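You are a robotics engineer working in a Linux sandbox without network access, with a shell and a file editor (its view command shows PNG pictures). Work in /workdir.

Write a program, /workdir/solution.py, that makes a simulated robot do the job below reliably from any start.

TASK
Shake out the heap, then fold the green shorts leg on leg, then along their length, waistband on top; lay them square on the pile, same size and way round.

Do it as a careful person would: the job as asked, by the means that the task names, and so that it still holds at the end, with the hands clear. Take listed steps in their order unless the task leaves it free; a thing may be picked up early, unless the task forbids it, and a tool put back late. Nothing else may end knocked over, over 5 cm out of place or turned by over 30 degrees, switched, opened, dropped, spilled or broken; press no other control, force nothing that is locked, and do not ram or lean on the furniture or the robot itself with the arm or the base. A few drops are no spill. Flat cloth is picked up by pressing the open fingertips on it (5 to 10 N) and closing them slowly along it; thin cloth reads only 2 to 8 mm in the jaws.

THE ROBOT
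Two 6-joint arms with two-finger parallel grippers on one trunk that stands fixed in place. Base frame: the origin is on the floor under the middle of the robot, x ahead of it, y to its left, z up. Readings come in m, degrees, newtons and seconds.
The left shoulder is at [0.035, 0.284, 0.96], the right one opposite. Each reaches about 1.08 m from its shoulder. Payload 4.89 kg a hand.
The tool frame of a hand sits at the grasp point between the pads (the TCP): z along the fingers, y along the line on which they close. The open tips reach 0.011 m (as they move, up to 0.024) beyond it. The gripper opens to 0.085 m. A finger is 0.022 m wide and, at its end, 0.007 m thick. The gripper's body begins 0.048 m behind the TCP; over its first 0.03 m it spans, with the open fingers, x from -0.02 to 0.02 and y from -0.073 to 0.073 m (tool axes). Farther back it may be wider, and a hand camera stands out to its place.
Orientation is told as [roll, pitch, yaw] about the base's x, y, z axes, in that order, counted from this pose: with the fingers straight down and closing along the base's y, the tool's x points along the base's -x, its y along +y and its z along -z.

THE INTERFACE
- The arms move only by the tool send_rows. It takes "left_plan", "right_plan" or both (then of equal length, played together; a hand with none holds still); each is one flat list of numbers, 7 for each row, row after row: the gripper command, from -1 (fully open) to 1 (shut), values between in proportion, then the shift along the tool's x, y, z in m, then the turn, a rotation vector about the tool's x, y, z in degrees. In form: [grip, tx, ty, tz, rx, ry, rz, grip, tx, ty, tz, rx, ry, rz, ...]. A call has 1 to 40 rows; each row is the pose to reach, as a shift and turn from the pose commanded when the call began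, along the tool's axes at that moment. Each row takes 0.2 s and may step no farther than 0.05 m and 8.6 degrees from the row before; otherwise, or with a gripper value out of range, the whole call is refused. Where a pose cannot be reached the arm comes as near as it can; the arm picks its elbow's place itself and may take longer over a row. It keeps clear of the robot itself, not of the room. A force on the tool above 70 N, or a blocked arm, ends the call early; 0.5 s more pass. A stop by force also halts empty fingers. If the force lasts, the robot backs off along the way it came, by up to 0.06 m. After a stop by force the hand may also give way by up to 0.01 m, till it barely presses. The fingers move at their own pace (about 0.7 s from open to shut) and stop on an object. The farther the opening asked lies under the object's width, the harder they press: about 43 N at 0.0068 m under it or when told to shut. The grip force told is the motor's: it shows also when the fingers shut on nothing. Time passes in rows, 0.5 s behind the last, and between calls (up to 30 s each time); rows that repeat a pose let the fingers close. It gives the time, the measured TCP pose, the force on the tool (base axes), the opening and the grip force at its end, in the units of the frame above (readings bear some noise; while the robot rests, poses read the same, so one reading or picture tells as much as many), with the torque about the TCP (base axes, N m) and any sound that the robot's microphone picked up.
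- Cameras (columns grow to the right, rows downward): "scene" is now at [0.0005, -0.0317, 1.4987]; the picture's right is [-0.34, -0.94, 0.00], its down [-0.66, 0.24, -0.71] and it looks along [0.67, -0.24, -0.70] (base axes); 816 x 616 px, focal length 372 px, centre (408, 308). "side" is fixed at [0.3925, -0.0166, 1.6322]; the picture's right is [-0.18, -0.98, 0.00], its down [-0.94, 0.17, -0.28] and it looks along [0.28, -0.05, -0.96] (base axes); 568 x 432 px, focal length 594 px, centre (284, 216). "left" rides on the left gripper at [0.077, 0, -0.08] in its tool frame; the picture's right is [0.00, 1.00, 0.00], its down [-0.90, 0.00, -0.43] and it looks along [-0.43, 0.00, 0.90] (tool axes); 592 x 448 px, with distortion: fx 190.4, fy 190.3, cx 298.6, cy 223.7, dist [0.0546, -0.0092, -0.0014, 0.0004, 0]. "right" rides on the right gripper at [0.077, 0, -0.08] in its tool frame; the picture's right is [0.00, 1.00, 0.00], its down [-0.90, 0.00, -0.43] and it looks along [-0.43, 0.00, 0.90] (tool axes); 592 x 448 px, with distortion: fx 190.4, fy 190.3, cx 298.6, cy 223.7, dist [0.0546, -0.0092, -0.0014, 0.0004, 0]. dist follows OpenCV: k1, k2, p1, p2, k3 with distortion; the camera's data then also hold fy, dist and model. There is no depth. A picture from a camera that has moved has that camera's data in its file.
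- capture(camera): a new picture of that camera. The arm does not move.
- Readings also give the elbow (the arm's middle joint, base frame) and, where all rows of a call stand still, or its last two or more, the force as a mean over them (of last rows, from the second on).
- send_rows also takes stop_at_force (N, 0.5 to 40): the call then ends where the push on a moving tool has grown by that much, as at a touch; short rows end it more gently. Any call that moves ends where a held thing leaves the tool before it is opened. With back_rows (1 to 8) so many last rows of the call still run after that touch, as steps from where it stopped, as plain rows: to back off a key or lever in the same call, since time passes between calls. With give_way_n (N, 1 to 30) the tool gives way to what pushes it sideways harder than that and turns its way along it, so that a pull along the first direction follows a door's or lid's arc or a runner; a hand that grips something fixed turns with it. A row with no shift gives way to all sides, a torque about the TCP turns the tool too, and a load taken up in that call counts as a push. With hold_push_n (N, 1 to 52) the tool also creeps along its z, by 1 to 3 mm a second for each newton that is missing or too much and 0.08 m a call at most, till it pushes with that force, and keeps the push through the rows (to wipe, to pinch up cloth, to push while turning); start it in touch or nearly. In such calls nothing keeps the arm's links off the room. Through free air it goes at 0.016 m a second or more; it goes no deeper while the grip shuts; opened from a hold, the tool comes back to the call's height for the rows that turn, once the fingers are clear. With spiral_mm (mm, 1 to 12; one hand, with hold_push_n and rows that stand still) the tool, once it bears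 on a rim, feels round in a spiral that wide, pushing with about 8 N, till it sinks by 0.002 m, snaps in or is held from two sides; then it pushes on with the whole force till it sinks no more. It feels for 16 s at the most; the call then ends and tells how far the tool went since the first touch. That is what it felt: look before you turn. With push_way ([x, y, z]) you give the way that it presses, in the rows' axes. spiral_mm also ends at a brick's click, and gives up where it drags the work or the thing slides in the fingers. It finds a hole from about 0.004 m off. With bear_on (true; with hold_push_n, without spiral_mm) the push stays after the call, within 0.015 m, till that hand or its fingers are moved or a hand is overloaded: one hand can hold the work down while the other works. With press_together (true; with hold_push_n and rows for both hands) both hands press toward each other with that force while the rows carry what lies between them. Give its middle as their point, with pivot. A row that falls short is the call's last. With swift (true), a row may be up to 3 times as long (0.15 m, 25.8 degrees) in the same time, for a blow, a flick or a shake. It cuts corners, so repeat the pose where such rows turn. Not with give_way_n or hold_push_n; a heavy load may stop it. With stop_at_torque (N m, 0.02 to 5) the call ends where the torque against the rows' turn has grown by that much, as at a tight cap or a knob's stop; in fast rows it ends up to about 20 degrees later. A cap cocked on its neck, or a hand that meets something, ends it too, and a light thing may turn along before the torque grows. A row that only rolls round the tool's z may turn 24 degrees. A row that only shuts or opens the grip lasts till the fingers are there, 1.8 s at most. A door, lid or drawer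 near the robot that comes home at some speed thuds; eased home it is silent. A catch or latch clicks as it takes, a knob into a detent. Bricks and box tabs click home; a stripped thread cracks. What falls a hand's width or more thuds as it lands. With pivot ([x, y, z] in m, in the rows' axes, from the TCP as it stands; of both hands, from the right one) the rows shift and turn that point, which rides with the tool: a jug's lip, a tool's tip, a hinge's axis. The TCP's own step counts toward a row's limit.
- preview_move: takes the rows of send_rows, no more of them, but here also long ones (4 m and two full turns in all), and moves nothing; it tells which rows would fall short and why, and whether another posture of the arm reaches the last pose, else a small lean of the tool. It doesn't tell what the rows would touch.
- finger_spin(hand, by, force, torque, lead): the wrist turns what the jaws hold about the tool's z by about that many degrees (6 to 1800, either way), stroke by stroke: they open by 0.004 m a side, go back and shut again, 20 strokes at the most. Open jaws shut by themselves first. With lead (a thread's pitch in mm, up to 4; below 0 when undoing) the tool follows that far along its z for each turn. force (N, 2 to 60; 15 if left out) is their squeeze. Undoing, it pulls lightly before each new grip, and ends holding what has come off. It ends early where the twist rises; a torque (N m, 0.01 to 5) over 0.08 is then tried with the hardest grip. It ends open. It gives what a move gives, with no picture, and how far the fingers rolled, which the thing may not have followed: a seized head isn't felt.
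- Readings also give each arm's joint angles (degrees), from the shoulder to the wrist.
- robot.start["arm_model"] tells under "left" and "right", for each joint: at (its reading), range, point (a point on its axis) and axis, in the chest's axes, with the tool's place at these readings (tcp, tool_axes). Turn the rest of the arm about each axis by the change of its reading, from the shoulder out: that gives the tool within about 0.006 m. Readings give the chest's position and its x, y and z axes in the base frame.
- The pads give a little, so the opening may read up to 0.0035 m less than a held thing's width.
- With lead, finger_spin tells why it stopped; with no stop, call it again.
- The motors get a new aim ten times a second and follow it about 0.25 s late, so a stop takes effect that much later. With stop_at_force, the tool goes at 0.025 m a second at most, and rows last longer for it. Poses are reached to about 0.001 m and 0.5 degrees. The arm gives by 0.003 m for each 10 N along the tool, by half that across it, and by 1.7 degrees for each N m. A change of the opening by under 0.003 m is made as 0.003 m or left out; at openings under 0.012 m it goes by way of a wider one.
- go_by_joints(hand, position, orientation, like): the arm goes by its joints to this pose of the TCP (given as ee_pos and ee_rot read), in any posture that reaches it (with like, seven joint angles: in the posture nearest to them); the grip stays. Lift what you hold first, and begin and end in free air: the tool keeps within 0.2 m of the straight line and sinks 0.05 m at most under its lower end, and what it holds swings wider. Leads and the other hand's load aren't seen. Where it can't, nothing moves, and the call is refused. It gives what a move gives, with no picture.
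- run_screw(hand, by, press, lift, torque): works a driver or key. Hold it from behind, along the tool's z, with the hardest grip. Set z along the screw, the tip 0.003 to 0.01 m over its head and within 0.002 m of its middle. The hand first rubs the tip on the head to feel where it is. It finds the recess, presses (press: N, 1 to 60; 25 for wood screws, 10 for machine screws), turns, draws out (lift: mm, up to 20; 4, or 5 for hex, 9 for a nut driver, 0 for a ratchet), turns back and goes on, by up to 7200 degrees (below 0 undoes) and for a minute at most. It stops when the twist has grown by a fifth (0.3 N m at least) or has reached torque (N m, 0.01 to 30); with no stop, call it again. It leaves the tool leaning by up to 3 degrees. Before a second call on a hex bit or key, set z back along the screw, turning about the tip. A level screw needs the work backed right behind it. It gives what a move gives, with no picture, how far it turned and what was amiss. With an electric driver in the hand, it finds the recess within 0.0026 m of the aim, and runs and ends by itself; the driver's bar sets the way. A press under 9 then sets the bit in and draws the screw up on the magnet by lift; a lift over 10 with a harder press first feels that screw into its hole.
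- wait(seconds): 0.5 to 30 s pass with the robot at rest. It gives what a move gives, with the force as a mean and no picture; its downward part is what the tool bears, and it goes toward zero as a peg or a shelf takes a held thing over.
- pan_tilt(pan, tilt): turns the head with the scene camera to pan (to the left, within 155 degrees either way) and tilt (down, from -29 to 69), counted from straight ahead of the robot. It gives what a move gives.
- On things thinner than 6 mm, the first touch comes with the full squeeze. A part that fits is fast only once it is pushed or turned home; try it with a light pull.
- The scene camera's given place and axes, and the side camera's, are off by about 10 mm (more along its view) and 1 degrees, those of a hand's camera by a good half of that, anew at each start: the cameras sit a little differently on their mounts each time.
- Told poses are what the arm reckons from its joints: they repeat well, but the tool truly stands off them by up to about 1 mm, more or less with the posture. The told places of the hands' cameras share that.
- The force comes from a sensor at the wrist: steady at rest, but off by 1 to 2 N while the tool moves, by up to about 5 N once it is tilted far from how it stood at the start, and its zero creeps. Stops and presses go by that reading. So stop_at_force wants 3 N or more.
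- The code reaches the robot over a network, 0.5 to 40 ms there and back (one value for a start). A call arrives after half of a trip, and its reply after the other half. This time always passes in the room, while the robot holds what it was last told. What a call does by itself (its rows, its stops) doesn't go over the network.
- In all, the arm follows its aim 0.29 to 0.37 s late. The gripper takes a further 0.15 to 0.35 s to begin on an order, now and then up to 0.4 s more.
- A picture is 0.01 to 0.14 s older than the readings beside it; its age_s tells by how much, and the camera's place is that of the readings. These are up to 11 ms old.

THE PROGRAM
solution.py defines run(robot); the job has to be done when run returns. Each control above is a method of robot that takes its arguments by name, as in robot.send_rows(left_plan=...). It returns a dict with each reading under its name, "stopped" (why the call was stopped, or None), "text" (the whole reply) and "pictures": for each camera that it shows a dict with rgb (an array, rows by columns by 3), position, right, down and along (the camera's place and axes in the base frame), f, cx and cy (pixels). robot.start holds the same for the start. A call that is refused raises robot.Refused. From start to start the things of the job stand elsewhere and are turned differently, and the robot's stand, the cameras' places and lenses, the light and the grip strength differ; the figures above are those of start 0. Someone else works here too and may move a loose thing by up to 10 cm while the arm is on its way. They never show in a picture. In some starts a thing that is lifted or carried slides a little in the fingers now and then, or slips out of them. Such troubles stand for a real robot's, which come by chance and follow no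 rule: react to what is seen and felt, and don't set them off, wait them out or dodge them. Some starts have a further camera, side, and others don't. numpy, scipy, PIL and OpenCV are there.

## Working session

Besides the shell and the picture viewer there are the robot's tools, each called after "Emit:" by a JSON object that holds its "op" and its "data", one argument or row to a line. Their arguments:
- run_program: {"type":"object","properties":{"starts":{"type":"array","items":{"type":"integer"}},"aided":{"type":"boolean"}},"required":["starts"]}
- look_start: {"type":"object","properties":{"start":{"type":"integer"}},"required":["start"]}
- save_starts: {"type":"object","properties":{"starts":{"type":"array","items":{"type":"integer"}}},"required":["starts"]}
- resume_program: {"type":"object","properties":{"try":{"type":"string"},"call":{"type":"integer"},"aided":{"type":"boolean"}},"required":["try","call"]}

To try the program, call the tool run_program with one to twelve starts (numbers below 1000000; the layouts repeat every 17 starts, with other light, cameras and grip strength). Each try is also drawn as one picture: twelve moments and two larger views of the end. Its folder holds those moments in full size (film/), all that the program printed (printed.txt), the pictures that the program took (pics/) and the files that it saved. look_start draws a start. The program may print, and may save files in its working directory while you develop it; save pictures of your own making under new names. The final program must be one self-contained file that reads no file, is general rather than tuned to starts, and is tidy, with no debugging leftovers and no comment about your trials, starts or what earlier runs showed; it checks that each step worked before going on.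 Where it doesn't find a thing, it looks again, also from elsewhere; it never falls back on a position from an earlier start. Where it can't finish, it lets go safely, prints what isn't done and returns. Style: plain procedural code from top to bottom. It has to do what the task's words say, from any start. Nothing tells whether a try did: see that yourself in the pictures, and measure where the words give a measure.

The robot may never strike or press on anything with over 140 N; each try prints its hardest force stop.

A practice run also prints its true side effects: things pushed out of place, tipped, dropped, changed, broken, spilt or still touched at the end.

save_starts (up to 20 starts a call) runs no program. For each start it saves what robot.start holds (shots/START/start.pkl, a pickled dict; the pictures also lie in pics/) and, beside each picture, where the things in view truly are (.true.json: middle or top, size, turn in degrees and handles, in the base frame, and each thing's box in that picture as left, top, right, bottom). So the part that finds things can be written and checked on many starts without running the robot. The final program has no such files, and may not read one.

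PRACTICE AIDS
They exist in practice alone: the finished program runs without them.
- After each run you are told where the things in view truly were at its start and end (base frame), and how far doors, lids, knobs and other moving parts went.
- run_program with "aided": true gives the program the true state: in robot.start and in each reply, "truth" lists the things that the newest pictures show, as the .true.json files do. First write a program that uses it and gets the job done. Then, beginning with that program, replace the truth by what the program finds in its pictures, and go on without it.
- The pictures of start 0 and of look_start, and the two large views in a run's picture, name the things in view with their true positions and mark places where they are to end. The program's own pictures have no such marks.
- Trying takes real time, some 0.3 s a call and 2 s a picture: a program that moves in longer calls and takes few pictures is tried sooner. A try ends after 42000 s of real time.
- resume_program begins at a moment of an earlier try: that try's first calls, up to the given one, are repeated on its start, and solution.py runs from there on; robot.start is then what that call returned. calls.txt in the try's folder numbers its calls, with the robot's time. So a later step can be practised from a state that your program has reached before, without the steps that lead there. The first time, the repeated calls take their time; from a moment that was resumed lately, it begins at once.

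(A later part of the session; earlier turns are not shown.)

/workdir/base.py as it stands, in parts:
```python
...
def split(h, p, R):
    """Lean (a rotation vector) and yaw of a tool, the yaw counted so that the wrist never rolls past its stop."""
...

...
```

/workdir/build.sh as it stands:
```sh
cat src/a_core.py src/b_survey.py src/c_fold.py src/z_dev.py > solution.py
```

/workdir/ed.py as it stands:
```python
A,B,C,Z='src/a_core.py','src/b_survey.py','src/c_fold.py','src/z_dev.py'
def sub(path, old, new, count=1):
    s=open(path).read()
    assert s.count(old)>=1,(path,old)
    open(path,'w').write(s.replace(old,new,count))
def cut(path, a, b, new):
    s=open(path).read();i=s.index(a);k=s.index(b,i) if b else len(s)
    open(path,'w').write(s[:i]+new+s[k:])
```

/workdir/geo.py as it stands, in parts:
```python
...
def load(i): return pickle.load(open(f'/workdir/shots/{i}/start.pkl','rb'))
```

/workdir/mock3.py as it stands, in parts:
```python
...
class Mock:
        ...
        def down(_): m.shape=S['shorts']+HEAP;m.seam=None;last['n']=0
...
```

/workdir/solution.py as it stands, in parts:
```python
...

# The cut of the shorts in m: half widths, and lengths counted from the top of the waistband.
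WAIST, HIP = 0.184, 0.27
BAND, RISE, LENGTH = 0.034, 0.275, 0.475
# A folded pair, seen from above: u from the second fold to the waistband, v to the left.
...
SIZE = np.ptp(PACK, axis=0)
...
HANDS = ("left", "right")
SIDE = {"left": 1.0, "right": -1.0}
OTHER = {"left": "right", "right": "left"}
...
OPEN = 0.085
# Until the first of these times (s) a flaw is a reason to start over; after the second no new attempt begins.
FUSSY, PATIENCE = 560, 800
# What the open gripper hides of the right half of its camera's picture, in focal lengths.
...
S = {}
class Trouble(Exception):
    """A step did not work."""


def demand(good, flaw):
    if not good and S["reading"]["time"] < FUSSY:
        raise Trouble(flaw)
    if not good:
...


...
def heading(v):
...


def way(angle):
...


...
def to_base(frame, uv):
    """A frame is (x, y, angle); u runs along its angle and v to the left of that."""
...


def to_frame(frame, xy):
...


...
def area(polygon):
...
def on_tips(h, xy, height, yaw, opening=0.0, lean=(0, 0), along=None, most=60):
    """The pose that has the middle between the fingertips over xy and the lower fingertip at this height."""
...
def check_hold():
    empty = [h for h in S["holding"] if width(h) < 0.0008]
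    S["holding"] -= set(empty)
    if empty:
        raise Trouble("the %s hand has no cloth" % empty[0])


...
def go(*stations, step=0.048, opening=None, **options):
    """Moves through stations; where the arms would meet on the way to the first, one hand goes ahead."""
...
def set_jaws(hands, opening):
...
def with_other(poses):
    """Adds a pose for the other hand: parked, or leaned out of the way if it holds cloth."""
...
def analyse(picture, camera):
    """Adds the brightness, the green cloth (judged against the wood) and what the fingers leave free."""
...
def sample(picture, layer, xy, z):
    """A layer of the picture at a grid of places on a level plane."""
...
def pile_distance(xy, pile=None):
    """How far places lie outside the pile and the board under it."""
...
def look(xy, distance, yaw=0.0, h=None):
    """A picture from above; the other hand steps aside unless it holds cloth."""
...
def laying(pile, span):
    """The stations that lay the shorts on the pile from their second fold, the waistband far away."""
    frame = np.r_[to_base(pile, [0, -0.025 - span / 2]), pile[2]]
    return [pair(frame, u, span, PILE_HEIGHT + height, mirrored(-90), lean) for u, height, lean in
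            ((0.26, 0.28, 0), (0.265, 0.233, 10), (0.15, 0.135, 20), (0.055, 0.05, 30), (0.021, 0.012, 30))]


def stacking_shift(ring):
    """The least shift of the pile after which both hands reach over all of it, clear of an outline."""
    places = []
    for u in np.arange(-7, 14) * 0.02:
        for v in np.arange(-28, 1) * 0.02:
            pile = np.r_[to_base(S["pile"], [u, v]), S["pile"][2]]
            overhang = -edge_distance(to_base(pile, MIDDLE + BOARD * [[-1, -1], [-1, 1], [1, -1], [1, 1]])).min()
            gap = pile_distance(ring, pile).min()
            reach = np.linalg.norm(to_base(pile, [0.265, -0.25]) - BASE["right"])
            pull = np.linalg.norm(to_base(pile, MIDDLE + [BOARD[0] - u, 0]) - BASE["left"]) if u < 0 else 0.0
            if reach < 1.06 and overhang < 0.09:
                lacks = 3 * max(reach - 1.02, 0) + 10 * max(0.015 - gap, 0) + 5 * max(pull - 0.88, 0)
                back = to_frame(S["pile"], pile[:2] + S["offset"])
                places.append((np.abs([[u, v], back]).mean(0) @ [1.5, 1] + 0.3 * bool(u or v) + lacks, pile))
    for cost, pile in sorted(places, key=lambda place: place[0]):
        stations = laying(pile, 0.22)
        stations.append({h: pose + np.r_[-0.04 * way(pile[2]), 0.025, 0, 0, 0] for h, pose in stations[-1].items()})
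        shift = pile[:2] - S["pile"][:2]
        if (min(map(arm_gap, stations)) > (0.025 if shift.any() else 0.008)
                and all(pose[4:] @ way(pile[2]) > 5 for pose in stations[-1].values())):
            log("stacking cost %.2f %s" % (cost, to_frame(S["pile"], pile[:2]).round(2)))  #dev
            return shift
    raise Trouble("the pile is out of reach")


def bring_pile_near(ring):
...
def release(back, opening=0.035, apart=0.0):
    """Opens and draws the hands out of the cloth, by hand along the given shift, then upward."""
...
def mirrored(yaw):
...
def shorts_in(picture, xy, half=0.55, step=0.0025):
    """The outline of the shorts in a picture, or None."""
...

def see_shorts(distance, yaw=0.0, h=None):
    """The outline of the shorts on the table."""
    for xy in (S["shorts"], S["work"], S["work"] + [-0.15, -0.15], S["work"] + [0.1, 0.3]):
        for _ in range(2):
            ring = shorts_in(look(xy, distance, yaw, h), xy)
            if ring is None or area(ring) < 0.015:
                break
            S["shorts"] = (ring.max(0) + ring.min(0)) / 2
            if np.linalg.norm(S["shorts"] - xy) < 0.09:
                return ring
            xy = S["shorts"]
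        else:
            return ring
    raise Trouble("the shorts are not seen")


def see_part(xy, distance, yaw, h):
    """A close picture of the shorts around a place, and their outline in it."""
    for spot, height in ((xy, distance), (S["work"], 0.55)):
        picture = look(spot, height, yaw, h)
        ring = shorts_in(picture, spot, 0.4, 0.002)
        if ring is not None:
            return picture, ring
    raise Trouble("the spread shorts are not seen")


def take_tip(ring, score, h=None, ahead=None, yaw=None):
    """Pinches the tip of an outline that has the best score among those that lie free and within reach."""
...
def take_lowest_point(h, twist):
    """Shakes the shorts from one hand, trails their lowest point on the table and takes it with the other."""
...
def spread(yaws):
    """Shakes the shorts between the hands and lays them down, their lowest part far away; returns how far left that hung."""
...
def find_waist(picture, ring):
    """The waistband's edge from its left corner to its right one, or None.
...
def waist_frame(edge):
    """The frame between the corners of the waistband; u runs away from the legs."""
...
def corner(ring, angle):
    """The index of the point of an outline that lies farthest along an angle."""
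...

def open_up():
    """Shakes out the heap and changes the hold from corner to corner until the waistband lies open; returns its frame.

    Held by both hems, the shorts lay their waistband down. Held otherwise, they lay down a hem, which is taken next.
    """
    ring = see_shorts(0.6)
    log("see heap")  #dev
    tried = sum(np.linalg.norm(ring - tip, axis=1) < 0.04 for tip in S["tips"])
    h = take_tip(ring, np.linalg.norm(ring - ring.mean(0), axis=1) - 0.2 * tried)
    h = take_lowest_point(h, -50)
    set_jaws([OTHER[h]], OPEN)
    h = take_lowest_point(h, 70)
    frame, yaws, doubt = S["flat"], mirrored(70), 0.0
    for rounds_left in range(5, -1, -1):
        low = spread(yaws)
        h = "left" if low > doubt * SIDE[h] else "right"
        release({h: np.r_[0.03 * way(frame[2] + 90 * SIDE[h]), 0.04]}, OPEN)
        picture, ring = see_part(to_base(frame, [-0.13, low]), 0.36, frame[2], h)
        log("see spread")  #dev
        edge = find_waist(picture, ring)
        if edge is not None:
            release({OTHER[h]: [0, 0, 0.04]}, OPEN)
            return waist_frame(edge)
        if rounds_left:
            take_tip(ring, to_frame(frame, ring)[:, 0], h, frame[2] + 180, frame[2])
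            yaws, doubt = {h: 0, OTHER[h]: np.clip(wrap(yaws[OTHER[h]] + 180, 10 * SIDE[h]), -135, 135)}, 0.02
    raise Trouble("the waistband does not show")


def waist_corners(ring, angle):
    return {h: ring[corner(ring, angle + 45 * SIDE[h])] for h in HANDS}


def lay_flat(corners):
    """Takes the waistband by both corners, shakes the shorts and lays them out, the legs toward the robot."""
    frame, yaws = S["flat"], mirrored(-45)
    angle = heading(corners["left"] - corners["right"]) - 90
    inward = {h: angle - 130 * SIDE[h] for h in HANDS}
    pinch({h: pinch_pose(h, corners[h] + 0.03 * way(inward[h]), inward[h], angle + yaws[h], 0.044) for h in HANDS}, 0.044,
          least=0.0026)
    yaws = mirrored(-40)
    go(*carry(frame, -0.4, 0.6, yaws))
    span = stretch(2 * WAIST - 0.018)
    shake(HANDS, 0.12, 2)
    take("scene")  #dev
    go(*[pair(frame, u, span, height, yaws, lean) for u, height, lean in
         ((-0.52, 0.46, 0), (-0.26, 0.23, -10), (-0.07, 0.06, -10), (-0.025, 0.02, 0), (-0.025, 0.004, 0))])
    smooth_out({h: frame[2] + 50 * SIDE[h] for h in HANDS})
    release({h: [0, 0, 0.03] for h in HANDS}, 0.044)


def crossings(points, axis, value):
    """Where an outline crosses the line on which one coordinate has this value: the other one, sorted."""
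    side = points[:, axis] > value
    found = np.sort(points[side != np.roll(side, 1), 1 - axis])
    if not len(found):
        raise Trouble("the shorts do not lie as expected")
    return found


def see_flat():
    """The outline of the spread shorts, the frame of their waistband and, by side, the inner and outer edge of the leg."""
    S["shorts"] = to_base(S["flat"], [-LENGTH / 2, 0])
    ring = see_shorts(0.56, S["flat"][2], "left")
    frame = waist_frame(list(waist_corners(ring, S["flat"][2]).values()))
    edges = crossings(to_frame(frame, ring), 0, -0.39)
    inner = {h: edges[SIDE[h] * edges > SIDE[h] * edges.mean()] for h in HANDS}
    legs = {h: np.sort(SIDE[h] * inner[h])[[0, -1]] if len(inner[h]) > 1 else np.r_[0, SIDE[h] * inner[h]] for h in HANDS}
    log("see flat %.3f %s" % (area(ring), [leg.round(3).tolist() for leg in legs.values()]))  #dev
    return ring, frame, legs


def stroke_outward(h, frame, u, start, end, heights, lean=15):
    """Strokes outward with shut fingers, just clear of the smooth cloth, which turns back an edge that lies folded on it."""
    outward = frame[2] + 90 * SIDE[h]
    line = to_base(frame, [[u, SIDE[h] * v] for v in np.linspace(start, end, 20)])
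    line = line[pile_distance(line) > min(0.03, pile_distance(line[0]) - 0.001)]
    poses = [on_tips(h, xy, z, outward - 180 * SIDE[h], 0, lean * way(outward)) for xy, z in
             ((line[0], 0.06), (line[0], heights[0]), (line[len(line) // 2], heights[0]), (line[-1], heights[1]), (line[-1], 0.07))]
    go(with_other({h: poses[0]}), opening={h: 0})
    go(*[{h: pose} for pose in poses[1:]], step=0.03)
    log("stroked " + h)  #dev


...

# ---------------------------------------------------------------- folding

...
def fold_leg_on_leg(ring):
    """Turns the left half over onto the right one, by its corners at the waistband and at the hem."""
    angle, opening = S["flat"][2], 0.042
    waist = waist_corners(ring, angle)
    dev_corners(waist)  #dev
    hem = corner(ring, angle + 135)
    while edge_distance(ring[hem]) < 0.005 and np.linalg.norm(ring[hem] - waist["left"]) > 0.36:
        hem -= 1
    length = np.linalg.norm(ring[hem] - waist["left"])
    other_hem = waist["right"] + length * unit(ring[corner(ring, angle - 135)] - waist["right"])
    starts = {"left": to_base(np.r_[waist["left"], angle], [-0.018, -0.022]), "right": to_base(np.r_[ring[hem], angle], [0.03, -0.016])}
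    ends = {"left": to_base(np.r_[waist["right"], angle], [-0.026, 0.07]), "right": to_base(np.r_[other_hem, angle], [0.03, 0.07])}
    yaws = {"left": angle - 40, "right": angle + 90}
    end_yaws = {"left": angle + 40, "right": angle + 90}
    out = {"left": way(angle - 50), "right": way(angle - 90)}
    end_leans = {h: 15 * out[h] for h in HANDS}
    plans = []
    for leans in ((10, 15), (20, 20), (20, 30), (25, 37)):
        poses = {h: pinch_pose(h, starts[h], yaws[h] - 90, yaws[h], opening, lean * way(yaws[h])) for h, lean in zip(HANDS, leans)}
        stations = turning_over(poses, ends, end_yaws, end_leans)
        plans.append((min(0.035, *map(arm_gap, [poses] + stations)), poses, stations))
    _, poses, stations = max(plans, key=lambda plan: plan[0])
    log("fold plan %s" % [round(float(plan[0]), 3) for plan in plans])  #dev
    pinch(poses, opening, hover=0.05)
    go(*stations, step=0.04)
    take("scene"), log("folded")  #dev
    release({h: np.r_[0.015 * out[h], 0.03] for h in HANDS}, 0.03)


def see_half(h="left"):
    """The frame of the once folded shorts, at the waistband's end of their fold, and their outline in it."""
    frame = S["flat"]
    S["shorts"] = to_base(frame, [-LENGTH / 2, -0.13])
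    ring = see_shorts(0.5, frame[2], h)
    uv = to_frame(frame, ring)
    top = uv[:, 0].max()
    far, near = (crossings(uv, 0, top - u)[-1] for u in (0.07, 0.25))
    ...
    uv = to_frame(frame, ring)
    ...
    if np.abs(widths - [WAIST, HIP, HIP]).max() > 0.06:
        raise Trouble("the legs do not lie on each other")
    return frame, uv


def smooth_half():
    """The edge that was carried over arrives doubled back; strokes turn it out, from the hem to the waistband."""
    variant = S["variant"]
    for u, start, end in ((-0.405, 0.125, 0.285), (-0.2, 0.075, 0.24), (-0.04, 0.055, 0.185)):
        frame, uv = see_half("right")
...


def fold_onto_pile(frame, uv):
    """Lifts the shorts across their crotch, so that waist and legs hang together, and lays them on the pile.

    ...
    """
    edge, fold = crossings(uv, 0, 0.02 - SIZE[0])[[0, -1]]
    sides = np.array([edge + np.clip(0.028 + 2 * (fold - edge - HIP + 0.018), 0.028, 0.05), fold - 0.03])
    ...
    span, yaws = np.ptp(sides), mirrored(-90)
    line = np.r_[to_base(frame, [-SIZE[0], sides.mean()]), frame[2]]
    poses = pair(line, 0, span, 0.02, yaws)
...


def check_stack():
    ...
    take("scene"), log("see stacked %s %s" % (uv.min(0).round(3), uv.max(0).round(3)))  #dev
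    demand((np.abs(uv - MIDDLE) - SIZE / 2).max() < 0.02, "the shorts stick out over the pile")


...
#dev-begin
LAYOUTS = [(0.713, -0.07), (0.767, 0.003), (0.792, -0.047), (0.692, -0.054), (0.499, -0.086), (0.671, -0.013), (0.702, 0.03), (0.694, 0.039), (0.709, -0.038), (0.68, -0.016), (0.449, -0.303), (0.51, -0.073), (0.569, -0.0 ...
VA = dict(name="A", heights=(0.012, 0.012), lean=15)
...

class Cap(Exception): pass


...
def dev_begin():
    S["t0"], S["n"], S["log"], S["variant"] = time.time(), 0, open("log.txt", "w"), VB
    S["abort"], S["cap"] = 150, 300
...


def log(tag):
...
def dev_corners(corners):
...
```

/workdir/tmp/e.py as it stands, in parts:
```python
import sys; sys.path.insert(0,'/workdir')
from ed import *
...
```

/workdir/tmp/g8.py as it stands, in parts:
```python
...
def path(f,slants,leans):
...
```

```bash
cd /workdir && mkdir -p tmp/src021 && cp src/*.py tmp/src021/ && cat > tmp/e22.py <<'EOF'
import sys; sys.path.insert(0,'/workdir')
from ed import *
sub(A,'''    """A step did not work."""
''','''    """A step did not work."""


class Slip(Trouble):
    """A hand has lost the cloth."""
''')
sub(A,'raise Trouble("the %s hand has no cloth" % empty[0])','raise Slip("the %s hand has no cloth" % empty[0])')
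sub(A,'BAND, RISE, LENGTH = 0.034, 0.275, 0.475','BAND, RISE, LENGTH, LEG = 0.034, 0.275, 0.475, 0.255')
sub(A,'# The cut of the shorts in m: half widths, and lengths counted from the top of the waistband.','# The cut of the shorts in m: half widths, lengths counted from the top of the waistband, and the width of a leg.')
sub(B,'[0, -0.025 - span / 2]','[0, -0.033 - span / 2]')
sub(B,'((0.26, 0.28, 0), (0.265, 0.233, 10), (0.15, 0.135, 20), (0.055, 0.05, 30), (0.021, 0.012, 30))','((0.265, 0.282, 0), (0.27, 0.235, 10), (0.155, 0.136, 20), (0.059, 0.05, 30), (0.025, 0.012, 30))')
sub(B,'[0.265, -0.25]','[0.27, -0.255]')
cut(C,'def see_shorts','def see_part','''def see_shorts(distance, yaw=0.0, h=None):
    """A picture of the shorts on the table, and their outline in it."""
    for xy in (S["shorts"], S["work"], S["work"] + [-0.15, -0.15], S["work"] + [0.1, 0.3]):
        for tries_left in (1, 0):
            picture = look(xy, distance, yaw, h)
            ring = shorts_in(picture, xy)
            if ring is None or area(ring) < 0.015:
                break
            S["shorts"] = (ring.max(0) + ring.min(0)) / 2
            if np.linalg.norm(S["shorts"] - xy) < 0.09 or not tries_left:
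                return picture, ring
            xy = S["shorts"]
    raise Trouble("the shorts are not seen")


''')
cut(C,'def open_up','def lay_flat','''def waist_corners(ring, angle):
    return {h: ring[corner(ring, angle + 45 * SIDE[h])] for h in HANDS}


def lift_heap():
    """Takes the heap by a tip and then by the point that hangs lowest; returns the hand which holds that."""
    ring = see_shorts(0.6)[1]
    log("see heap")  #dev
    tried = sum(np.linalg.norm(ring - tip, axis=1) < 0.04 for tip in S["tips"])
    return take_lowest_point(take_tip(ring, np.linalg.norm(ring - ring.mean(0), axis=1) - 0.2 * tried), -50)


def open_up(h):
    """Changes the hold from corner to corner until the waistband lies open; returns its frame.

    Held by both hems, the shorts lay their waistband down. Held otherwise, they lay down a hem, which is taken next.
    Each change twists them, so after two they are left to unwind from one hand.
    """
    frame = S["flat"]
    for _ in range(3):
        set_jaws([OTHER[h]], OPEN)
        h = take_lowest_point(h, 70)
        yaws, doubt = mirrored(70), 0.0
        for _ in range(2):
            low = spread(yaws)
            h = "left" if low > doubt * SIDE[h] else "right"
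            release({h: np.r_[0.03 * way(frame[2] + 90 * SIDE[h]), 0.04]}, OPEN)
            picture, ring = see_part(to_base(frame, [-0.13, low]), 0.36, frame[2], h)
            log("see spread")  #dev
            edge = find_waist(picture, ring)
            if edge is not None:
                release({OTHER[h]: [0, 0, 0.04]}, OPEN)
                return waist_frame(edge)
            take_tip(ring, to_frame(frame, ring)[:, 0], h, frame[2] + 180, frame[2])
            yaws, doubt = {h: 0, OTHER[h]: -110 * SIDE[OTHER[h]]}, 0.02
    raise Trouble("the waistband does not show")


''')
cut(C,'def lay_flat','    angle = heading(corners','''def lay_flat(waist):
    """Takes the waistband by both corners, shakes the shorts and lays them out, the legs toward the robot."""
    corners = waist_corners(see_part(to_base(waist, [-0.05, 0]), 0.42, waist[2], "left")[1], waist[2])
    dev_corners(corners)  #dev
    if not 0.29 < np.linalg.norm(corners["left"] - corners["right"]) < 0.43:
        raise Trouble("the corners of the waistband are not seen")
    frame, yaws = S["flat"], mirrored(-45)
''')
sub(C,'ring = see_shorts(0.56, S["flat"][2], "left")','ring = see_shorts(0.56, S["flat"][2], "left")[1]')
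cut(C,'def stroke_outward','# ---------------------------------------------------------------- folding','''def stroke_outward(h, frame, u, start, end, height):
    """Strokes outward with shut fingers, just clear of the smooth cloth, which turns back an edge that lies folded on it."""
    outward = frame[2] + 90 * SIDE[h]
    line = to_base(frame, [[u, SIDE[h] * v] for v in np.linspace(start, end, 20)])
    line = line[pile_distance(line) > min(0.03, pile_distance(line[0]) - 0.001)]
    poses = [on_tips(h, xy, z, outward - 180 * SIDE[h], 0, 15 * way(outward)) for xy, z in
             ((line[0], 0.06), (line[0], height), (line[len(line) * 2 // 3], height), (line[-1], height + 0.004), (line[-1], 0.07))]
    go(with_other({h: poses[0]}), opening={h: 0})
    go(*[{h: pose} for pose in poses[1:]], step=0.03)
    log("stroked %s %.2f" % (h, u))  #dev


def shake_out():
    """Leaves the shorts spread flat, and returns their outline; what slips from one hand is taken on from the other."""
    h = lift_heap()
    for tries_left in (2, 1, 0):
        try:
            lay_flat(open_up(h))
            break
        except Slip as slip:
            log("slip %s" % slip)  #dev
            if not tries_left or not S["holding"]:
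                raise
            (h,) = S["holding"]
    ring, frame, legs = see_flat()
    for u, height in ((-0.41, 0.007), (-0.32, 0.006)):
        narrow = {h: (inner, outer) for h, (inner, outer) in legs.items() if outer - inner < LEG - 0.03}
        for h, (inner, outer) in narrow.items():
            stroke_outward(h, frame, u, max(2 * outer - inner - LEG - 0.035, inner + 0.005), inner + LEG + 0.01, height)
        if narrow:
            ring, frame, legs = see_flat()
    demand(area(ring) > 0.203 and min(map(np.ptp, legs.values())) > LEG - 0.035, "the shorts do not lie flat")
    return ring


''')
sub(C,'[0.03, 0.07])}','[0.03, 0.078])}')
cut(C,'def see_half','    uv = to_frame(frame, ring)','''def see_half(h):
    """A picture of the once folded shorts, their frame at the waistband's end of the fold, and their outline in that."""
    frame = S["flat"]
    S["shorts"] = to_base(frame, [-LENGTH / 2, -0.13])
    picture, ring = see_shorts(0.5, frame[2], h)
''')
sub(C,'''on each other")
    return frame, uv''','''on each other")
    return picture, frame, uv''')
cut(C,'def smooth_half','def fold_onto_pile','''def outer_edge(uv, u):
    return uv[np.abs(uv[:, 0] - u) < 0.006, 1].min(initial=0)


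def creased(picture, frame, uv, u):
    """Whether a sharp light or dark line runs beside the outer edge of the once folded shorts, about u."""
    rows = [[[row, outer_edge(uv, row) + v] for v in np.arange(0.038, 0.148, 0.002)] for row in u + np.linspace(-0.03, 0.05, 9)]
    light = cv2.GaussianBlur(sample(picture, "light", to_base(frame, rows), S["table"] + 0.01), (5, 1), 1.0)
    bend = np.abs(light[:, 12:] + light[:, :-12] - 2 * light[:, 6:-6]).max(1)
    log("crease %.2f %.2f" % (u, np.median(bend)))  #dev
    return np.median(bend) > 0.38


def smooth_half():
    """The edge that was carried over arrives doubled back; strokes turn it out, and the last one the waistband's corner."""
    picture, frame, uv = see_half("right")
    for u, height in ((-0.405, 0.0115), (-0.22, 0.0115), (-0.36, 0.01), (-0.18, 0.01), (-0.41, 0.009)):
        if creased(picture, frame, uv, u):
            edge = -outer_edge(uv, u)
            stroke_outward("right", frame, u, edge - 0.16, edge + 0.005, height)
            picture, frame, uv = see_half("right")
    stroke_outward("right", frame, -0.04, 0.068, WAIST, 0.0135)
    picture, frame, uv = see_half("left")
    demand(not any(creased(picture, frame, uv, u) for u in (-0.38, -0.23)), "the folded shorts are not smooth")
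    demand(abs(uv[:, 1].min() + SIZE[1] + 0.01) < 0.024, "the folded shorts are not as wide as their pile")
    return to_base(frame, uv)


''')
sub(C,'def fold_onto_pile(frame, uv):','def fold_onto_pile():')
sub(C,'''    edge, fold = crossings(uv, 0, 0.02 - SIZE[0])''','''    _, frame, uv = see_half("left")
    edge, fold = crossings(uv, 0, 0.02 - SIZE[0])''')
sub(C,'[-SIZE[0], sides.mean()]','[-SIZE[0] - 0.003, sides.mean()]')
sub(C,'''    smooth_half()
    bring_pile_near(to_base(*see_half()))
    fold_onto_pile(*see_half())
''','''    bring_pile_near(smooth_half())
    fold_onto_pile()
''')
sub(C,'.max() < 0.02, "the shorts stick','.max() < 0.017, "the shorts stick')
sub(A,'FUSSY, PATIENCE = 560, 800','FUSSY, PATIENCE = 750, 950')
cut(Z,'LAYOUTS = ','class Cap','')
cut(Z,'    S["t0"], S["n"]','def log','''    S["t0"], S["n"], S["log"] = time.time(), 0, open("log.txt", "w")
    S["abort"], S["cap"] = 290, 430


''')
EOF
python tmp/e22.py && sh build.sh && python -c "import solution" && cat > e13.py <<'EOF'
import sys,glob,pickle,numpy as np
import solution as so
from solution import *
out=[]
so.log=lambda t:out.append(t.split()[-1]) if t.startswith('crease') else 0
for a in sys.argv[1:]:
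    run,s,ns=a.split(':')
    for n in ns.split(','):
        f=glob.glob(f'runs/{run}_start{s}/snap_{int(n):02d}_*.pkl')[0]
        p=pickle.load(open(f,'rb'));S.update(p['S']);p=analyse(p,f.split('_')[3])
        ring=shorts_in(p,to_base(S['flat'],[-LENGTH/2,-.13]));so.see_shorts=lambda *a:(p,ring)
        out.clear();h=so.see_half('left')
        for u in (-.405,-.38,-.36,-.22,-.18): so.creased(*h,u)
        print(s,n,*out,'| %.3f'%h[2][:,1].min(),end='   ||  ')
    print()
EOF
python e13.py 021:102:30,31,32,33 021:103:20,21,22,23 021:105:23,24,25,26 021:108:29,30,31,32 021:109:27,28,29,30 021:110:22,23,24,25 021:111:20,21,22,23 020:85:20,24 020:92:20 020:99:20 020:87:23,28 020:89:19,23 020:97:29 020:95:23
```

```text
102 30 0.80 0.93 0.97 2.16 1.73 | -0.264   ||  102 31 0.12 0.12 0.10 0.09 0.21 | -0.286   ||  102 32 0.11 0.10 0.10 0.08 0.11 | -0.292   ||  102 33 0.09 0.08 0.09 0.09 0.11 | -0.305   ||  
103 20 1.03 1.05 1.05 2.05 1.75 | -0.298   ||  103 21 0.05 0.06 0.06 0.05 0.08 | -0.304   ||  103 22 0.07 0.06 0.06 0.06 0.09 | -0.301   ||  103 23 0.06 0.07 0.08 0.08 0.09 | -0.314   ||  
105 23 0.68 1.28 1.76 1.51 1.36 | -0.282   ||  105 24 0.68 0.86 1.69 1.42 1.36 | -0.286   ||  105 25 0.67 0.80 1.66 1.57 1.47 | -0.281   ||  105 26 0.39 0.57 0.94 1.44 1.26 | -0.296   ||  
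108 29 2.01 2.18 2.23 2.41 2.38 | -0.312   ||  108 30 0.07 0.06 0.06 0.11 0.18 | -0.299   ||  108 31 0.07 0.06 0.06 0.09 0.16 | -0.297   ||  108 32 0.04 0.04 0.06 0.08 0.16 | -0.298   ||  
109 27 1.19 1.78 1.92 2.15 2.15 | -0.291   ||  109 28 0.12 0.13 0.12 0.08 0.09 | -0.310   ||  109 29 0.12 0.11 0.11 0.09 0.09 | -0.310   ||  109 30 0.11 0.11 0.11 0.12 0.14 | -0.303   ||  
110 22 0.48 1.02 1.05 0.27 0.16 | -0.305   ||  110 23 0.11 0.10 0.10 0.08 0.09 | -0.303   ||  110 24 0.11 0.09 0.09 0.08 0.10 | -0.303   ||  110 25 0.08 0.08 0.08 0.08 0.09 | -0.319   ||  
111 20 1.05 1.12 1.98 2.12 1.85 | -0.253   ||  111 21 1.69 1.06 0.97 2.01 1.88 | -0.254   ||  111 22 0.87 0.91 0.46 0.08 0.10 | -0.256   ||  111 23 0.97 1.04 1.04 0.30 0.52 | -0.275   ||  
85 20 1.31 1.74 1.78 1.43 1.40 | -0.276   ||  85 24 0.07 0.05 0.07 0.08 0.08 | -0.308   ||  
92 20 0.97 1.35 1.56 1.59 1.38 | -0.288   ||  
99 20 0.44 0.52 0.92 1.50 1.20 | -0.261   ||  
87 23 1.84 1.74 1.74 1.14 1.06 | -0.275   ||  87 28 1.07 0.98 1.07 1.87 1.77 | -0.292   ||  
89 19 0.70 0.91 1.34 0.95 0.88 | -0.298   ||  89 23 0.14 0.13 0.12 2.01 1.95 | -0.295   ||  
97 29 0.05 0.06 0.06 0.07 0.08 | -0.297   ||  Traceback (most recent call last):
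  File "/workdir/e13.py", line 12, in <module>
    out.clear();h=so.see_half('left')
                  ~~~~~~~~~~~^^^^^^^^
  File "/workdir/solution.py", line 1168, in see_half
    raise Trouble("the legs do not lie on each other")
solution.Trouble: the legs do not lie on each other
```

```bash
cd /workdir && ls && wc -l src/*.py solution.py && cat build.sh mk.sh && cat src/a_core.py
```

```text
base.py
build.sh
crop.py
e1.py
e10.py
e11.py
e12.py
e13.py
e2.py
e3.py
e4.py
e5.py
e6.py
e7.py
e8.py
e9.py
ed.py
fl.py
fw.py
geo.py
hc.py
hp.py
hs.py
mk.sh
mock.py
mock2.py
mock3.py
mont.py
pics
pl.py
plog.py
runs
shots
sk.py
sm.py
sn.py
solution.py
sp.py
src
st.py
start0
te.py
tmp
tv.py
wz.py
   395 src/a_core.py
   308 src/b_survey.py
   584 src/c_fold.py
    28 src/x_prev.py
    41 src/y_dry.py
    51 src/z_dev.py
  1338 solution.py
  2745 total
cat src/a_core.py src/b_survey.py src/c_fold.py src/z_dev.py > solution.py
python mock3.py "$@" 2>&1 | cut -c1-200 | sed 's/stacking cost//' | awk '/^    /{printf "%s |", $0; next}{print; }' | sed 's/  */ /g; s/bring_pile_near//g'
"""Shakes out a heap of green shorts, folds them twice and lays them on their pile."""
import re
import pickle, time  #dev

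import cv2
import numpy as np
from scipy.spatial import cKDTree
from scipy.spatial.transform import Rotation

# The cut of the shorts in m: half widths, lengths counted from the top of the waistband, and the width of a leg.
WAIST, HIP = 0.184, 0.27
BAND, RISE, LENGTH, LEG = 0.034, 0.275, 0.475, 0.255
# A folded pair, seen from above: u from the second fold to the waistband, v to the left.
PACK = np.array([[0, 0], [0.002, -0.27], [0.06, -0.288], [0.182, -0.296], [0.194, -0.278], [0.194, -0.207], [0.226, -0.188],
                 [0.258, -0.185], [0.261, 0]])
SIZE = np.ptp(PACK, axis=0)
MIDDLE = (PACK.min(0) + PACK.max(0)) / 2
# The pile's height over the table, and half the size of the board under it.
PILE_HEIGHT, BOARD = 0.04, np.array([0.163, 0.175])

HANDS = ("left", "right")
SIDE = {"left": 1.0, "right": -1.0}
OTHER = {"left": "right", "right": "left"}
BASE = {h: np.array([0.06, 0.42 * SIDE[h]]) for h in HANDS}
DOWN = np.diag([-1.0, 1.0, -1.0])
OPEN = 0.085
# Until the first of these times (s) a flaw is a reason to start over; after the second no new attempt begins.
FUSSY, PATIENCE = 750, 950
# What the open gripper hides of the right half of its camera's picture, in focal lengths.
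FINGERS = np.array([[0.26, 0.6], [0.26, 0.11], [0.5, 0.11], [2.0, 0.9], [2.0, 2.0]])
S = {}


class Trouble(Exception):
    """A step did not work."""


class Slip(Trouble):
    """A hand has lost the cloth."""


def demand(good, flaw):
    if not good and S["reading"]["time"] < FUSSY:
        raise Trouble(flaw)
    if not good:
        print("Not quite done:", flaw)


# ---------------------------------------------------------------- plane geometry

def unit(v):
    return np.asarray(v, float) / max(np.linalg.norm(v), 1e-9)


def heading(v):
    return np.degrees(np.arctan2(v[1], v[0]))


def way(angle):
    return np.array([np.cos(np.radians(angle)), np.sin(np.radians(angle))])


def wrap(angle, about=0.0, period=360.0):
    return (angle - about + period / 2) % period - period / 2 + about


def to_base(frame, uv):
    """A frame is (x, y, angle); u runs along its angle and v to the left of that."""
    return frame[:2] + np.asarray(uv, float) @ np.array([way(frame[2]), way(frame[2] + 90)])


def to_frame(frame, xy):
    return (np.asarray(xy, float) - frame[:2]) @ np.array([way(frame[2]), way(frame[2] + 90)]).T


def resample(polygon, step):
    ring = np.vstack([polygon, polygon[:1]])
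    arc = np.r_[0, np.cumsum(np.linalg.norm(np.diff(ring, axis=0), axis=1))]
    marks = np.arange(0, arc[-1], step)
    return np.c_[np.interp(marks, arc, ring[:, 0]), np.interp(marks, arc, ring[:, 1])]


def area(polygon):
    x, y = polygon.T
    return 0.5 * (x @ np.roll(y, -1) - y @ np.roll(x, -1))


# ---------------------------------------------------------------- arms
# A pose is [x, y, z, yaw, lean_x, lean_y]; the lean (degrees) tells where the fingers point.

def axes(pose):
    lean, yaw = (cv2.Rodrigues(np.radians(turn))[0] for turn in ([pose[5], -pose[4], 0.0], [0.0, 0.0, pose[3]]))
    return lean @ yaw @ DOWN


def bearing(h, xy):
    return heading(np.asarray(xy[:2]) - [0.06, 0.3 * SIDE[h]])


def pose_of(h):
    p = np.array(S["reading"][h + "_ee_pos"], float)
    R = Rotation.from_euler("xyz", S["reading"][h + "_ee_rot"], degrees=True).as_matrix() @ DOWN
    lean = unit(R[:2, 2]) * np.degrees(np.arccos(np.clip(-R[2, 2], -1, 1)))
    upright = Rotation.from_rotvec([-lean[1], lean[0], 0], degrees=True).as_matrix() @ R
    return np.r_[p, wrap(heading(upright[:, 1]) - 90, bearing(h, p)), lean]


def posture(h, pose):
    """How much room the arm has left in this pose (m), and its wrist points and elbow."""
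    mirror = np.array([1.0, SIDE[h], 1.0])
    shoulder = np.array([0.06, 0.42, 0.96])
    R = axes(pose)
    x, z = R[:, 0] * mirror, R[:, 2] * mirror
    outer = pose[:3] * mirror - 0.242 * z - shoulder
    radius = max(np.hypot(outer[0], outer[1]), 0.13)
    turn = np.arctan2(outer[1], outer[0]) + np.arcsin(0.127 / radius)
    normal = np.array([np.sin(turn), -np.cos(turn), 0.0])
    link = unit(np.cross(normal, z))
    middle = outer - 0.1 * link
    inner = middle - 0.127 * normal
    span = np.linalg.norm(inner)
    ahead = (0.425 ** 2 - 0.392 ** 2 + span ** 2) / (2 * span)
    elbow = (ahead * inner + np.cross(normal, inner) * np.sqrt(max(0.425 ** 2 - ahead ** 2, 0))) / span
    bend = np.degrees(np.arccos(np.clip(z @ normal, -1, 1)))
    roll = np.degrees(np.arctan2(np.cross(-link, x) @ z, -link @ x))
    camera = pose[2] + R[2] @ [0.08, 0, -0.085] - S["table"]
    room = min(0.8 - span, radius - 0.3, (65 - abs(bend - 90)) / 200, (160 - abs(roll)) / 200, camera - 0.04)
    return room, (np.array([outer, middle, inner, elbow]) + shoulder) * mirror


def arm_balls(h, pose):
    """Centres and radii of balls that fill the hand and the arm, with the room that the arms keep from each other."""
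    outer, middle, inner, elbow = posture(h, pose)[1]
    shoulder, inward = np.r_[BASE[h], 0.96], unit(middle - inner)
    hand = np.array([[0, 0, 0], [0, 0.04, -0.055], [0, -0.04, -0.055], [0.08, 0, -0.085], [0, 0, -0.08], [0, 0, -0.13],
                     [0, 0, -0.18], [0, 0, -0.267]])
    centres = np.vstack([pose[:3] + hand @ axes(pose).T, np.linspace(outer, middle, 3)[1:], np.linspace(middle, inner, 3)[1:],
                         np.linspace(inner, elbow, 9)[1:], np.linspace(shoulder, elbow, 12) + 0.139 * inward,
                         elbow + 0.075 * (shoulder - elbow) + 0.16 * inward])
    return centres, np.repeat([0.025, 0.036, 0.06, 0.056, 0.048, 0.085], [1, 3, 2, 6, 20, 1])


def arm_gap(poses):
    (a, ra), (b, rb) = (arm_balls(h, poses[h]) for h in HANDS)
    return (np.linalg.norm(a[:, None] - b, axis=2) - ra[:, None] - rb).min()


def reachable(h, xy, height, yaw, lean=(0, 0), along=None, most=60):
    """The pose at this height over the table, with the lean nearest to the wanted one that the arm can take.

    Where no lean will do, it is the nearest place that the arm can reach.
    """
    along = way(bearing(h, xy)) if along is None else along
    leans = [share * np.array(lean) + extra * along for share in ((1, 0.5, 0) if np.any(lean) else (1,))
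             for extra in range(-most, most + 1, 5)]
    leans = sorted([v for v in leans if np.linalg.norm(v) < most + 1], key=lambda v: np.linalg.norm(v - lean))
    tries = []
    for tried in leans:
        pose = np.r_[xy, S["table"] + height, yaw, tried]
        tries.append((posture(h, pose)[0], pose))
        if tries[-1][0] > 0:
            return pose
    pose = max(tries, key=lambda tried: tried[0])[1]
    inward = np.r_[unit(BASE[h] - xy) * np.sign(np.linalg.norm(BASE[h] - xy) - 0.6), 0, 0, 0, 0]
    return next((pose + k * inward for k in np.arange(0.005, 0.3, 0.005) if posture(h, pose + k * inward)[0] > 0), pose)


def tip_length(opening):
    """How far the fingertips reach beyond the grasp point."""
    return 0.011 + 0.0575 * (np.sqrt(1 - (0.6436 - (OPEN - opening) / 0.115) ** 2) - 0.7654)


def tips(pose, opening=0.0):
    return pose[:3] + axes(pose)[:, 2] * tip_length(opening)


def on_tips(h, xy, height, yaw, opening=0.0, lean=(0, 0), along=None, most=60):
    """The pose that has the middle between the fingertips over xy and the lower fingertip at this height."""
    pose = reachable(h, xy, height + 0.025, yaw, lean, along, most)
    R = axes(pose)
    pose[2] = S["table"] + height + 0.011 * abs(R[2, 0]) + (opening / 2 + 0.007) * abs(R[2, 1])
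    pose[:3] -= R[:, 2] * tip_length(opening)
    return pose


def moved(h, pose, shift):
    return reachable(h, pose[:2] + shift[:2], pose[2] + shift[2] - S["table"], pose[3], pose[4:])


def width(h):
    return S["reading"][h + "_gripper_width"]


def check_hold():
    empty = [h for h in S["holding"] if width(h) < 0.0008]
    S["holding"] -= set(empty)
    if empty:
        raise Slip("the %s hand has no cloth" % empty[0])


def play(paths, again=6, **options):
    """Sends paths, lists of (pose, opening) by hand. Returns whether a wanted touch ended them."""
    plans = {}
    for h, path in paths.items():
        now = pose_of(h)
        R = axes(now)
        rows = [[1 - 2 * opening / OPEN, *(R.T @ (pose[:3] - now[:3])),
                 *Rotation.from_matrix(R.T @ axes(pose)).as_rotvec(degrees=True)] for pose, opening in path[:40]]
        plans[h + "_plan"] = np.ravel(rows).tolist()
        S["opening"][h] = path[-1][1]
    try:
        S["reading"] = S["robot"].send_rows(**plans, **options)
    except S["robot"].Refused as why:
        raise Trouble("a move was refused: %s" % why)
    stop = S["reading"]["stopped"]
    if stop: log("stop " + stop)  #dev
    check_hold()
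    if stop and "left the tool" not in stop:
        if "stop_at_force" in options:
            return True
        raise Trouble(stop)
    marks = [dict(zip(paths, (pose for pose, _ in row))) for row in zip(*paths.values())]
    miss = [max(np.linalg.norm(pose_of(h)[:3] - mark[h][:3]) for h in paths) for mark in marks[:40]]
    if miss[-1] > 0.03: log("short %d %s" % (np.argmin(miss), S["reading"]["text"][:400].replace("\n", " ")))  #dev
    rest = marks[np.argmin(miss) + 1:] if stop or (miss[-1] > 0.03 and not options) else marks[40:]
    if not rest:
        return False
    if not again:
        raise Trouble("the arms do not get there")
    rest = steps({h: pose_of(h) for h in paths}, rest[0], 0.045, 8) + rest[1:]
    return play({h: [(mark[h], S["opening"][h]) for mark in rest] for h in paths}, again - 1, **options)


def steps(start, end, step, turn):
    """Rows from one set of poses to another, none longer than step (m) or turn (degrees)."""
    count = 1
    for h in start:
        marks = Rotation.from_matrix([axes(pose) for pose in np.linspace(start[h], end[h], 7)])
        angle = 6 * np.degrees((marks[:-1].inv() * marks[1:]).magnitude().max())
        count = max(count, np.linalg.norm(end[h][:3] - start[h][:3]) / step, angle / turn)
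    count = int(np.ceil(count - 1e-6))
    return [{h: start[h] + (end[h] - start[h]) * k / count for h in start} for k in range(1, count + 1)]


def route(stations, step):
    """The rows through stations, poses by hand; None if the arms would meet on the way."""
    now = {h: pose_of(h) for h in HANDS}
    least_gap = min(arm_gap(now) - 0.005, 0.0)
    rows = []
    for station in stations:
        end = {h: np.array(station.get(h, now[h]), float) for h in HANDS}
        for h in HANDS:
            end[h][3] = wrap(end[h][3], bearing(h, end[h]))
        rows += steps(now, end, step, 8.2)
        now = end
    if min(arm_gap(row) for row in rows) < least_gap: log("gaps %s %s" % (np.round([arm_gap(row) for row in rows], 2), min(rows, key=arm_gap)))  #dev
    return rows if min(arm_gap(row) for row in rows) >= least_gap else None


def go(*stations, step=0.048, opening=None, **options):
    """Moves through stations; where the arms would meet on the way to the first, one hand goes ahead."""
    for lead in [[]] + [[{h: pose}] for h, pose in stations[0].items() if len(S["holding"]) < 2]:
        rows = route(lead + list(stations), step)
        if rows:
            break
    else:
        raise Trouble("the arms would meet")
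    moving = [h for h in HANDS if any(h in station for station in stations)]
    opening = {**S["opening"], **(opening or {})}
    return play({h: [(row[h], opening[h]) for row in rows] for h in moving}, **options)


def shifted(hands, shift):
    return {h: pose_of(h) + np.r_[shift, 0, 0, 0] for h in hands}


def set_jaws(hands, opening):
    S["holding"] -= set(hands)
    play({h: [(pose_of(h), opening)] for h in hands})


def parked(h):
    y = SIDE[h] * max(SIDE[h] * S["work"][1] + 0.45, 0.25)
    return reachable(h, np.array([0.52, y]), 0.36, -45 * SIDE[h])


def with_other(poses):
    """Adds a pose for the other hand: parked, or leaned out of the way if it holds cloth."""
    for h in set(HANDS) - set(poses):
        tries = [moved(h, pose_of(h) - [0, 0, 0, 0, 0, lean * SIDE[h]], [0, 0, 0]) for lean in range(0, 50, 10)]
        tries = tries if h in S["holding"] else [parked(h)]
        poses = {**poses, h: max(tries, key=lambda pose: min(arm_gap({**poses, h: pose}), 0.04))}
    return poses


# ---------------------------------------------------------------- pictures

def project(picture, points):
    d = np.asarray(points, float) - picture["position"]
    depth = d @ picture["along"]
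    x, y = (d @ picture[k] / np.maximum(depth, 1e-3) for k in ("right", "down"))
    if picture.get("dist") is not None:
        k1, k2, p1, p2, k3 = picture["dist"]
        r = np.minimum(x * x + y * y, 4.5)
        gain = 1 + k1 * r + k2 * r ** 2 + k3 * r ** 3
        x, y = x * gain + 2 * p1 * x * y + p2 * (r + 2 * x * x), y * gain + p1 * (r + 2 * y * y) + 2 * p2 * x * y
    pixels = np.stack([picture["cx"] + picture["f"] * x, picture["cy"] + picture.get("fy", picture["f"]) * y], -1)
    return np.where((depth > 0.01)[..., None], np.clip(pixels, -1e4, 1e4), -1e4)


def take(camera):
    picture = S["robot"].capture(camera=camera)["pictures"][camera]
    if camera == "left":
        picture["position"] = picture["position"] + axes(pose_of(camera))[:, :2] @ S["camera shift"]
    keep(picture, camera)  #dev
    return analyse(picture, camera)


def analyse(picture, camera):
    """Adds the brightness, the green cloth (judged against the wood) and what the fingers leave free."""
    rgb = cv2.GaussianBlur(picture["rgb"].astype(np.float32), (0, 0), 0.8) + 4
    over_red, over_blue = np.log(rgb[..., 1] / rgb[..., 0]), np.log(rgb[..., 1] / rgb[..., 2])
    if camera not in S["wood"]:
        wood = (over_blue - over_red > 0.3) & (over_red < 0) & (rgb.mean(-1) > 70)
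        if wood.sum() > 2000:
            S["wood"][camera] = np.median(over_red[wood]), np.median(over_blue[wood])
    red, blue = S["wood"].get(camera, (-0.16, 0.37))
    a, b = over_red - red, over_blue - blue
    green = ((a > 0.15) & (b > -0.25) & (a + b > 0.04) & (rgb[..., 0] < 235)).astype(np.uint8)
    free = np.ones(green.shape, np.float32)
    if camera in HANDS:
        outline = np.vstack([FINGERS, FINGERS[::-1] * [-1, 1]]) * picture["f"] + [picture["cx"], picture["cy"]]
        cv2.fillPoly(free, [outline.astype(np.int32)], 0)
    return dict(picture, free=free, warmth=over_blue - over_red, light=np.log(picture["rgb"].mean(-1, dtype=np.float32) + 4),
                green=cv2.morphologyEx(green, cv2.MORPH_OPEN, np.ones((2, 2), np.uint8)).astype(np.float32))


def sample(picture, layer, xy, z):
    """A layer of the picture at a grid of places on a level plane."""
    pixels = project(picture, np.concatenate([xy, np.full(xy.shape[:2] + (1,), z)], -1)).astype(np.float32)
    return cv2.remap(picture[layer], pixels[..., 0], pixels[..., 1], cv2.INTER_LINEAR)


def grid(centre, half, step, angle=0.0):
    marks = np.arange(-half, half, step)
    return to_base(np.r_[centre, angle], np.stack(np.meshgrid(marks, marks, indexing="ij"), -1))


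def without_pile(picture):
    """The picture with the pile taken out of its green."""
    rim = to_base(S["pile"], PACK + 0.025 * np.sign(PACK - PACK.mean(0)))
    rim = resample(rim, 0.04)
    box = np.vstack([np.c_[rim, np.full(len(rim), S["table"] + z)] for z in (0.005, PILE_HEIGHT + 0.005)])
    pixels = project(picture, box)
    pixels = pixels[np.abs(pixels).max(1) < 5000].astype(np.int32)
    green = picture["green"].copy()
    if len(pixels) > 2:
        cv2.fillConvexPoly(green, cv2.convexHull(pixels), 0)
    return dict(picture, green=green)


def outlines(picture, centre, z, half=0.55, step=0.0025):
    """The outlines (counter-clockwise, a point every 4 mm) of the green things on a plane, largest first."""
    xy = grid(centre, half, step)
    mask = ((sample(picture, "green", xy, z) > 0.5) & (sample(picture, "free", xy, z) > 0.5)).astype(np.uint8)
    mask = cv2.morphologyEx(mask, cv2.MORPH_CLOSE, np.ones((3, 3), np.uint8))
    mask = cv2.morphologyEx(mask, cv2.MORPH_OPEN, np.ones((3, 3), np.uint8))
    found = []
    for contour in cv2.findContours(mask, cv2.RETR_EXTERNAL, cv2.CHAIN_APPROX_NONE)[0]:
        ring = xy[contour[:, 0, 1], contour[:, 0, 0]]
        if abs(area(ring)) > 0.003:
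            ring = sum(np.roll(ring, k, 0) for k in (-1, 0, 1)) / 3
            found.append(resample(ring if area(ring) > 0 else ring[::-1], 0.004))
    return sorted(found, key=area, reverse=True)


def match(outline, shape, angles):
    """The frame in which the shape lies best on the outline, and the distance left between them."""
    points = resample(shape, 0.005)
    tree, own_tree = cKDTree(outline), cKDTree(points)
    fits = []
    for angle in angles:
        frame = np.r_[outline.mean(0) - to_base(np.array([0, 0, angle]), points.mean(0)), angle]
        for _ in range(30):
            placed = to_base(frame, points)
            distance, index = tree.query(placed)
            weight = 1 / np.maximum(distance, 0.004)
            middle, aim = np.average(placed, 0, weight), np.average(outline[index], 0, weight)
            m = ((placed - middle) * weight[:, None]).T @ (outline[index] - aim)
            turn = np.degrees(np.arctan2(m[0, 1] - m[1, 0], m[0, 0] + m[1, 1]))
            frame = np.r_[to_base(np.r_[aim, turn], frame[:2] - middle), frame[2] + turn]
        error = np.r_[distance, own_tree.query(to_frame(frame, outline))[0]]
        fits.append((np.sqrt(np.mean(error ** 2)), np.r_[frame[:2], wrap(frame[2])]))
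    error, frame = min(fits, key=lambda fit: fit[0])
    return frame, error
```

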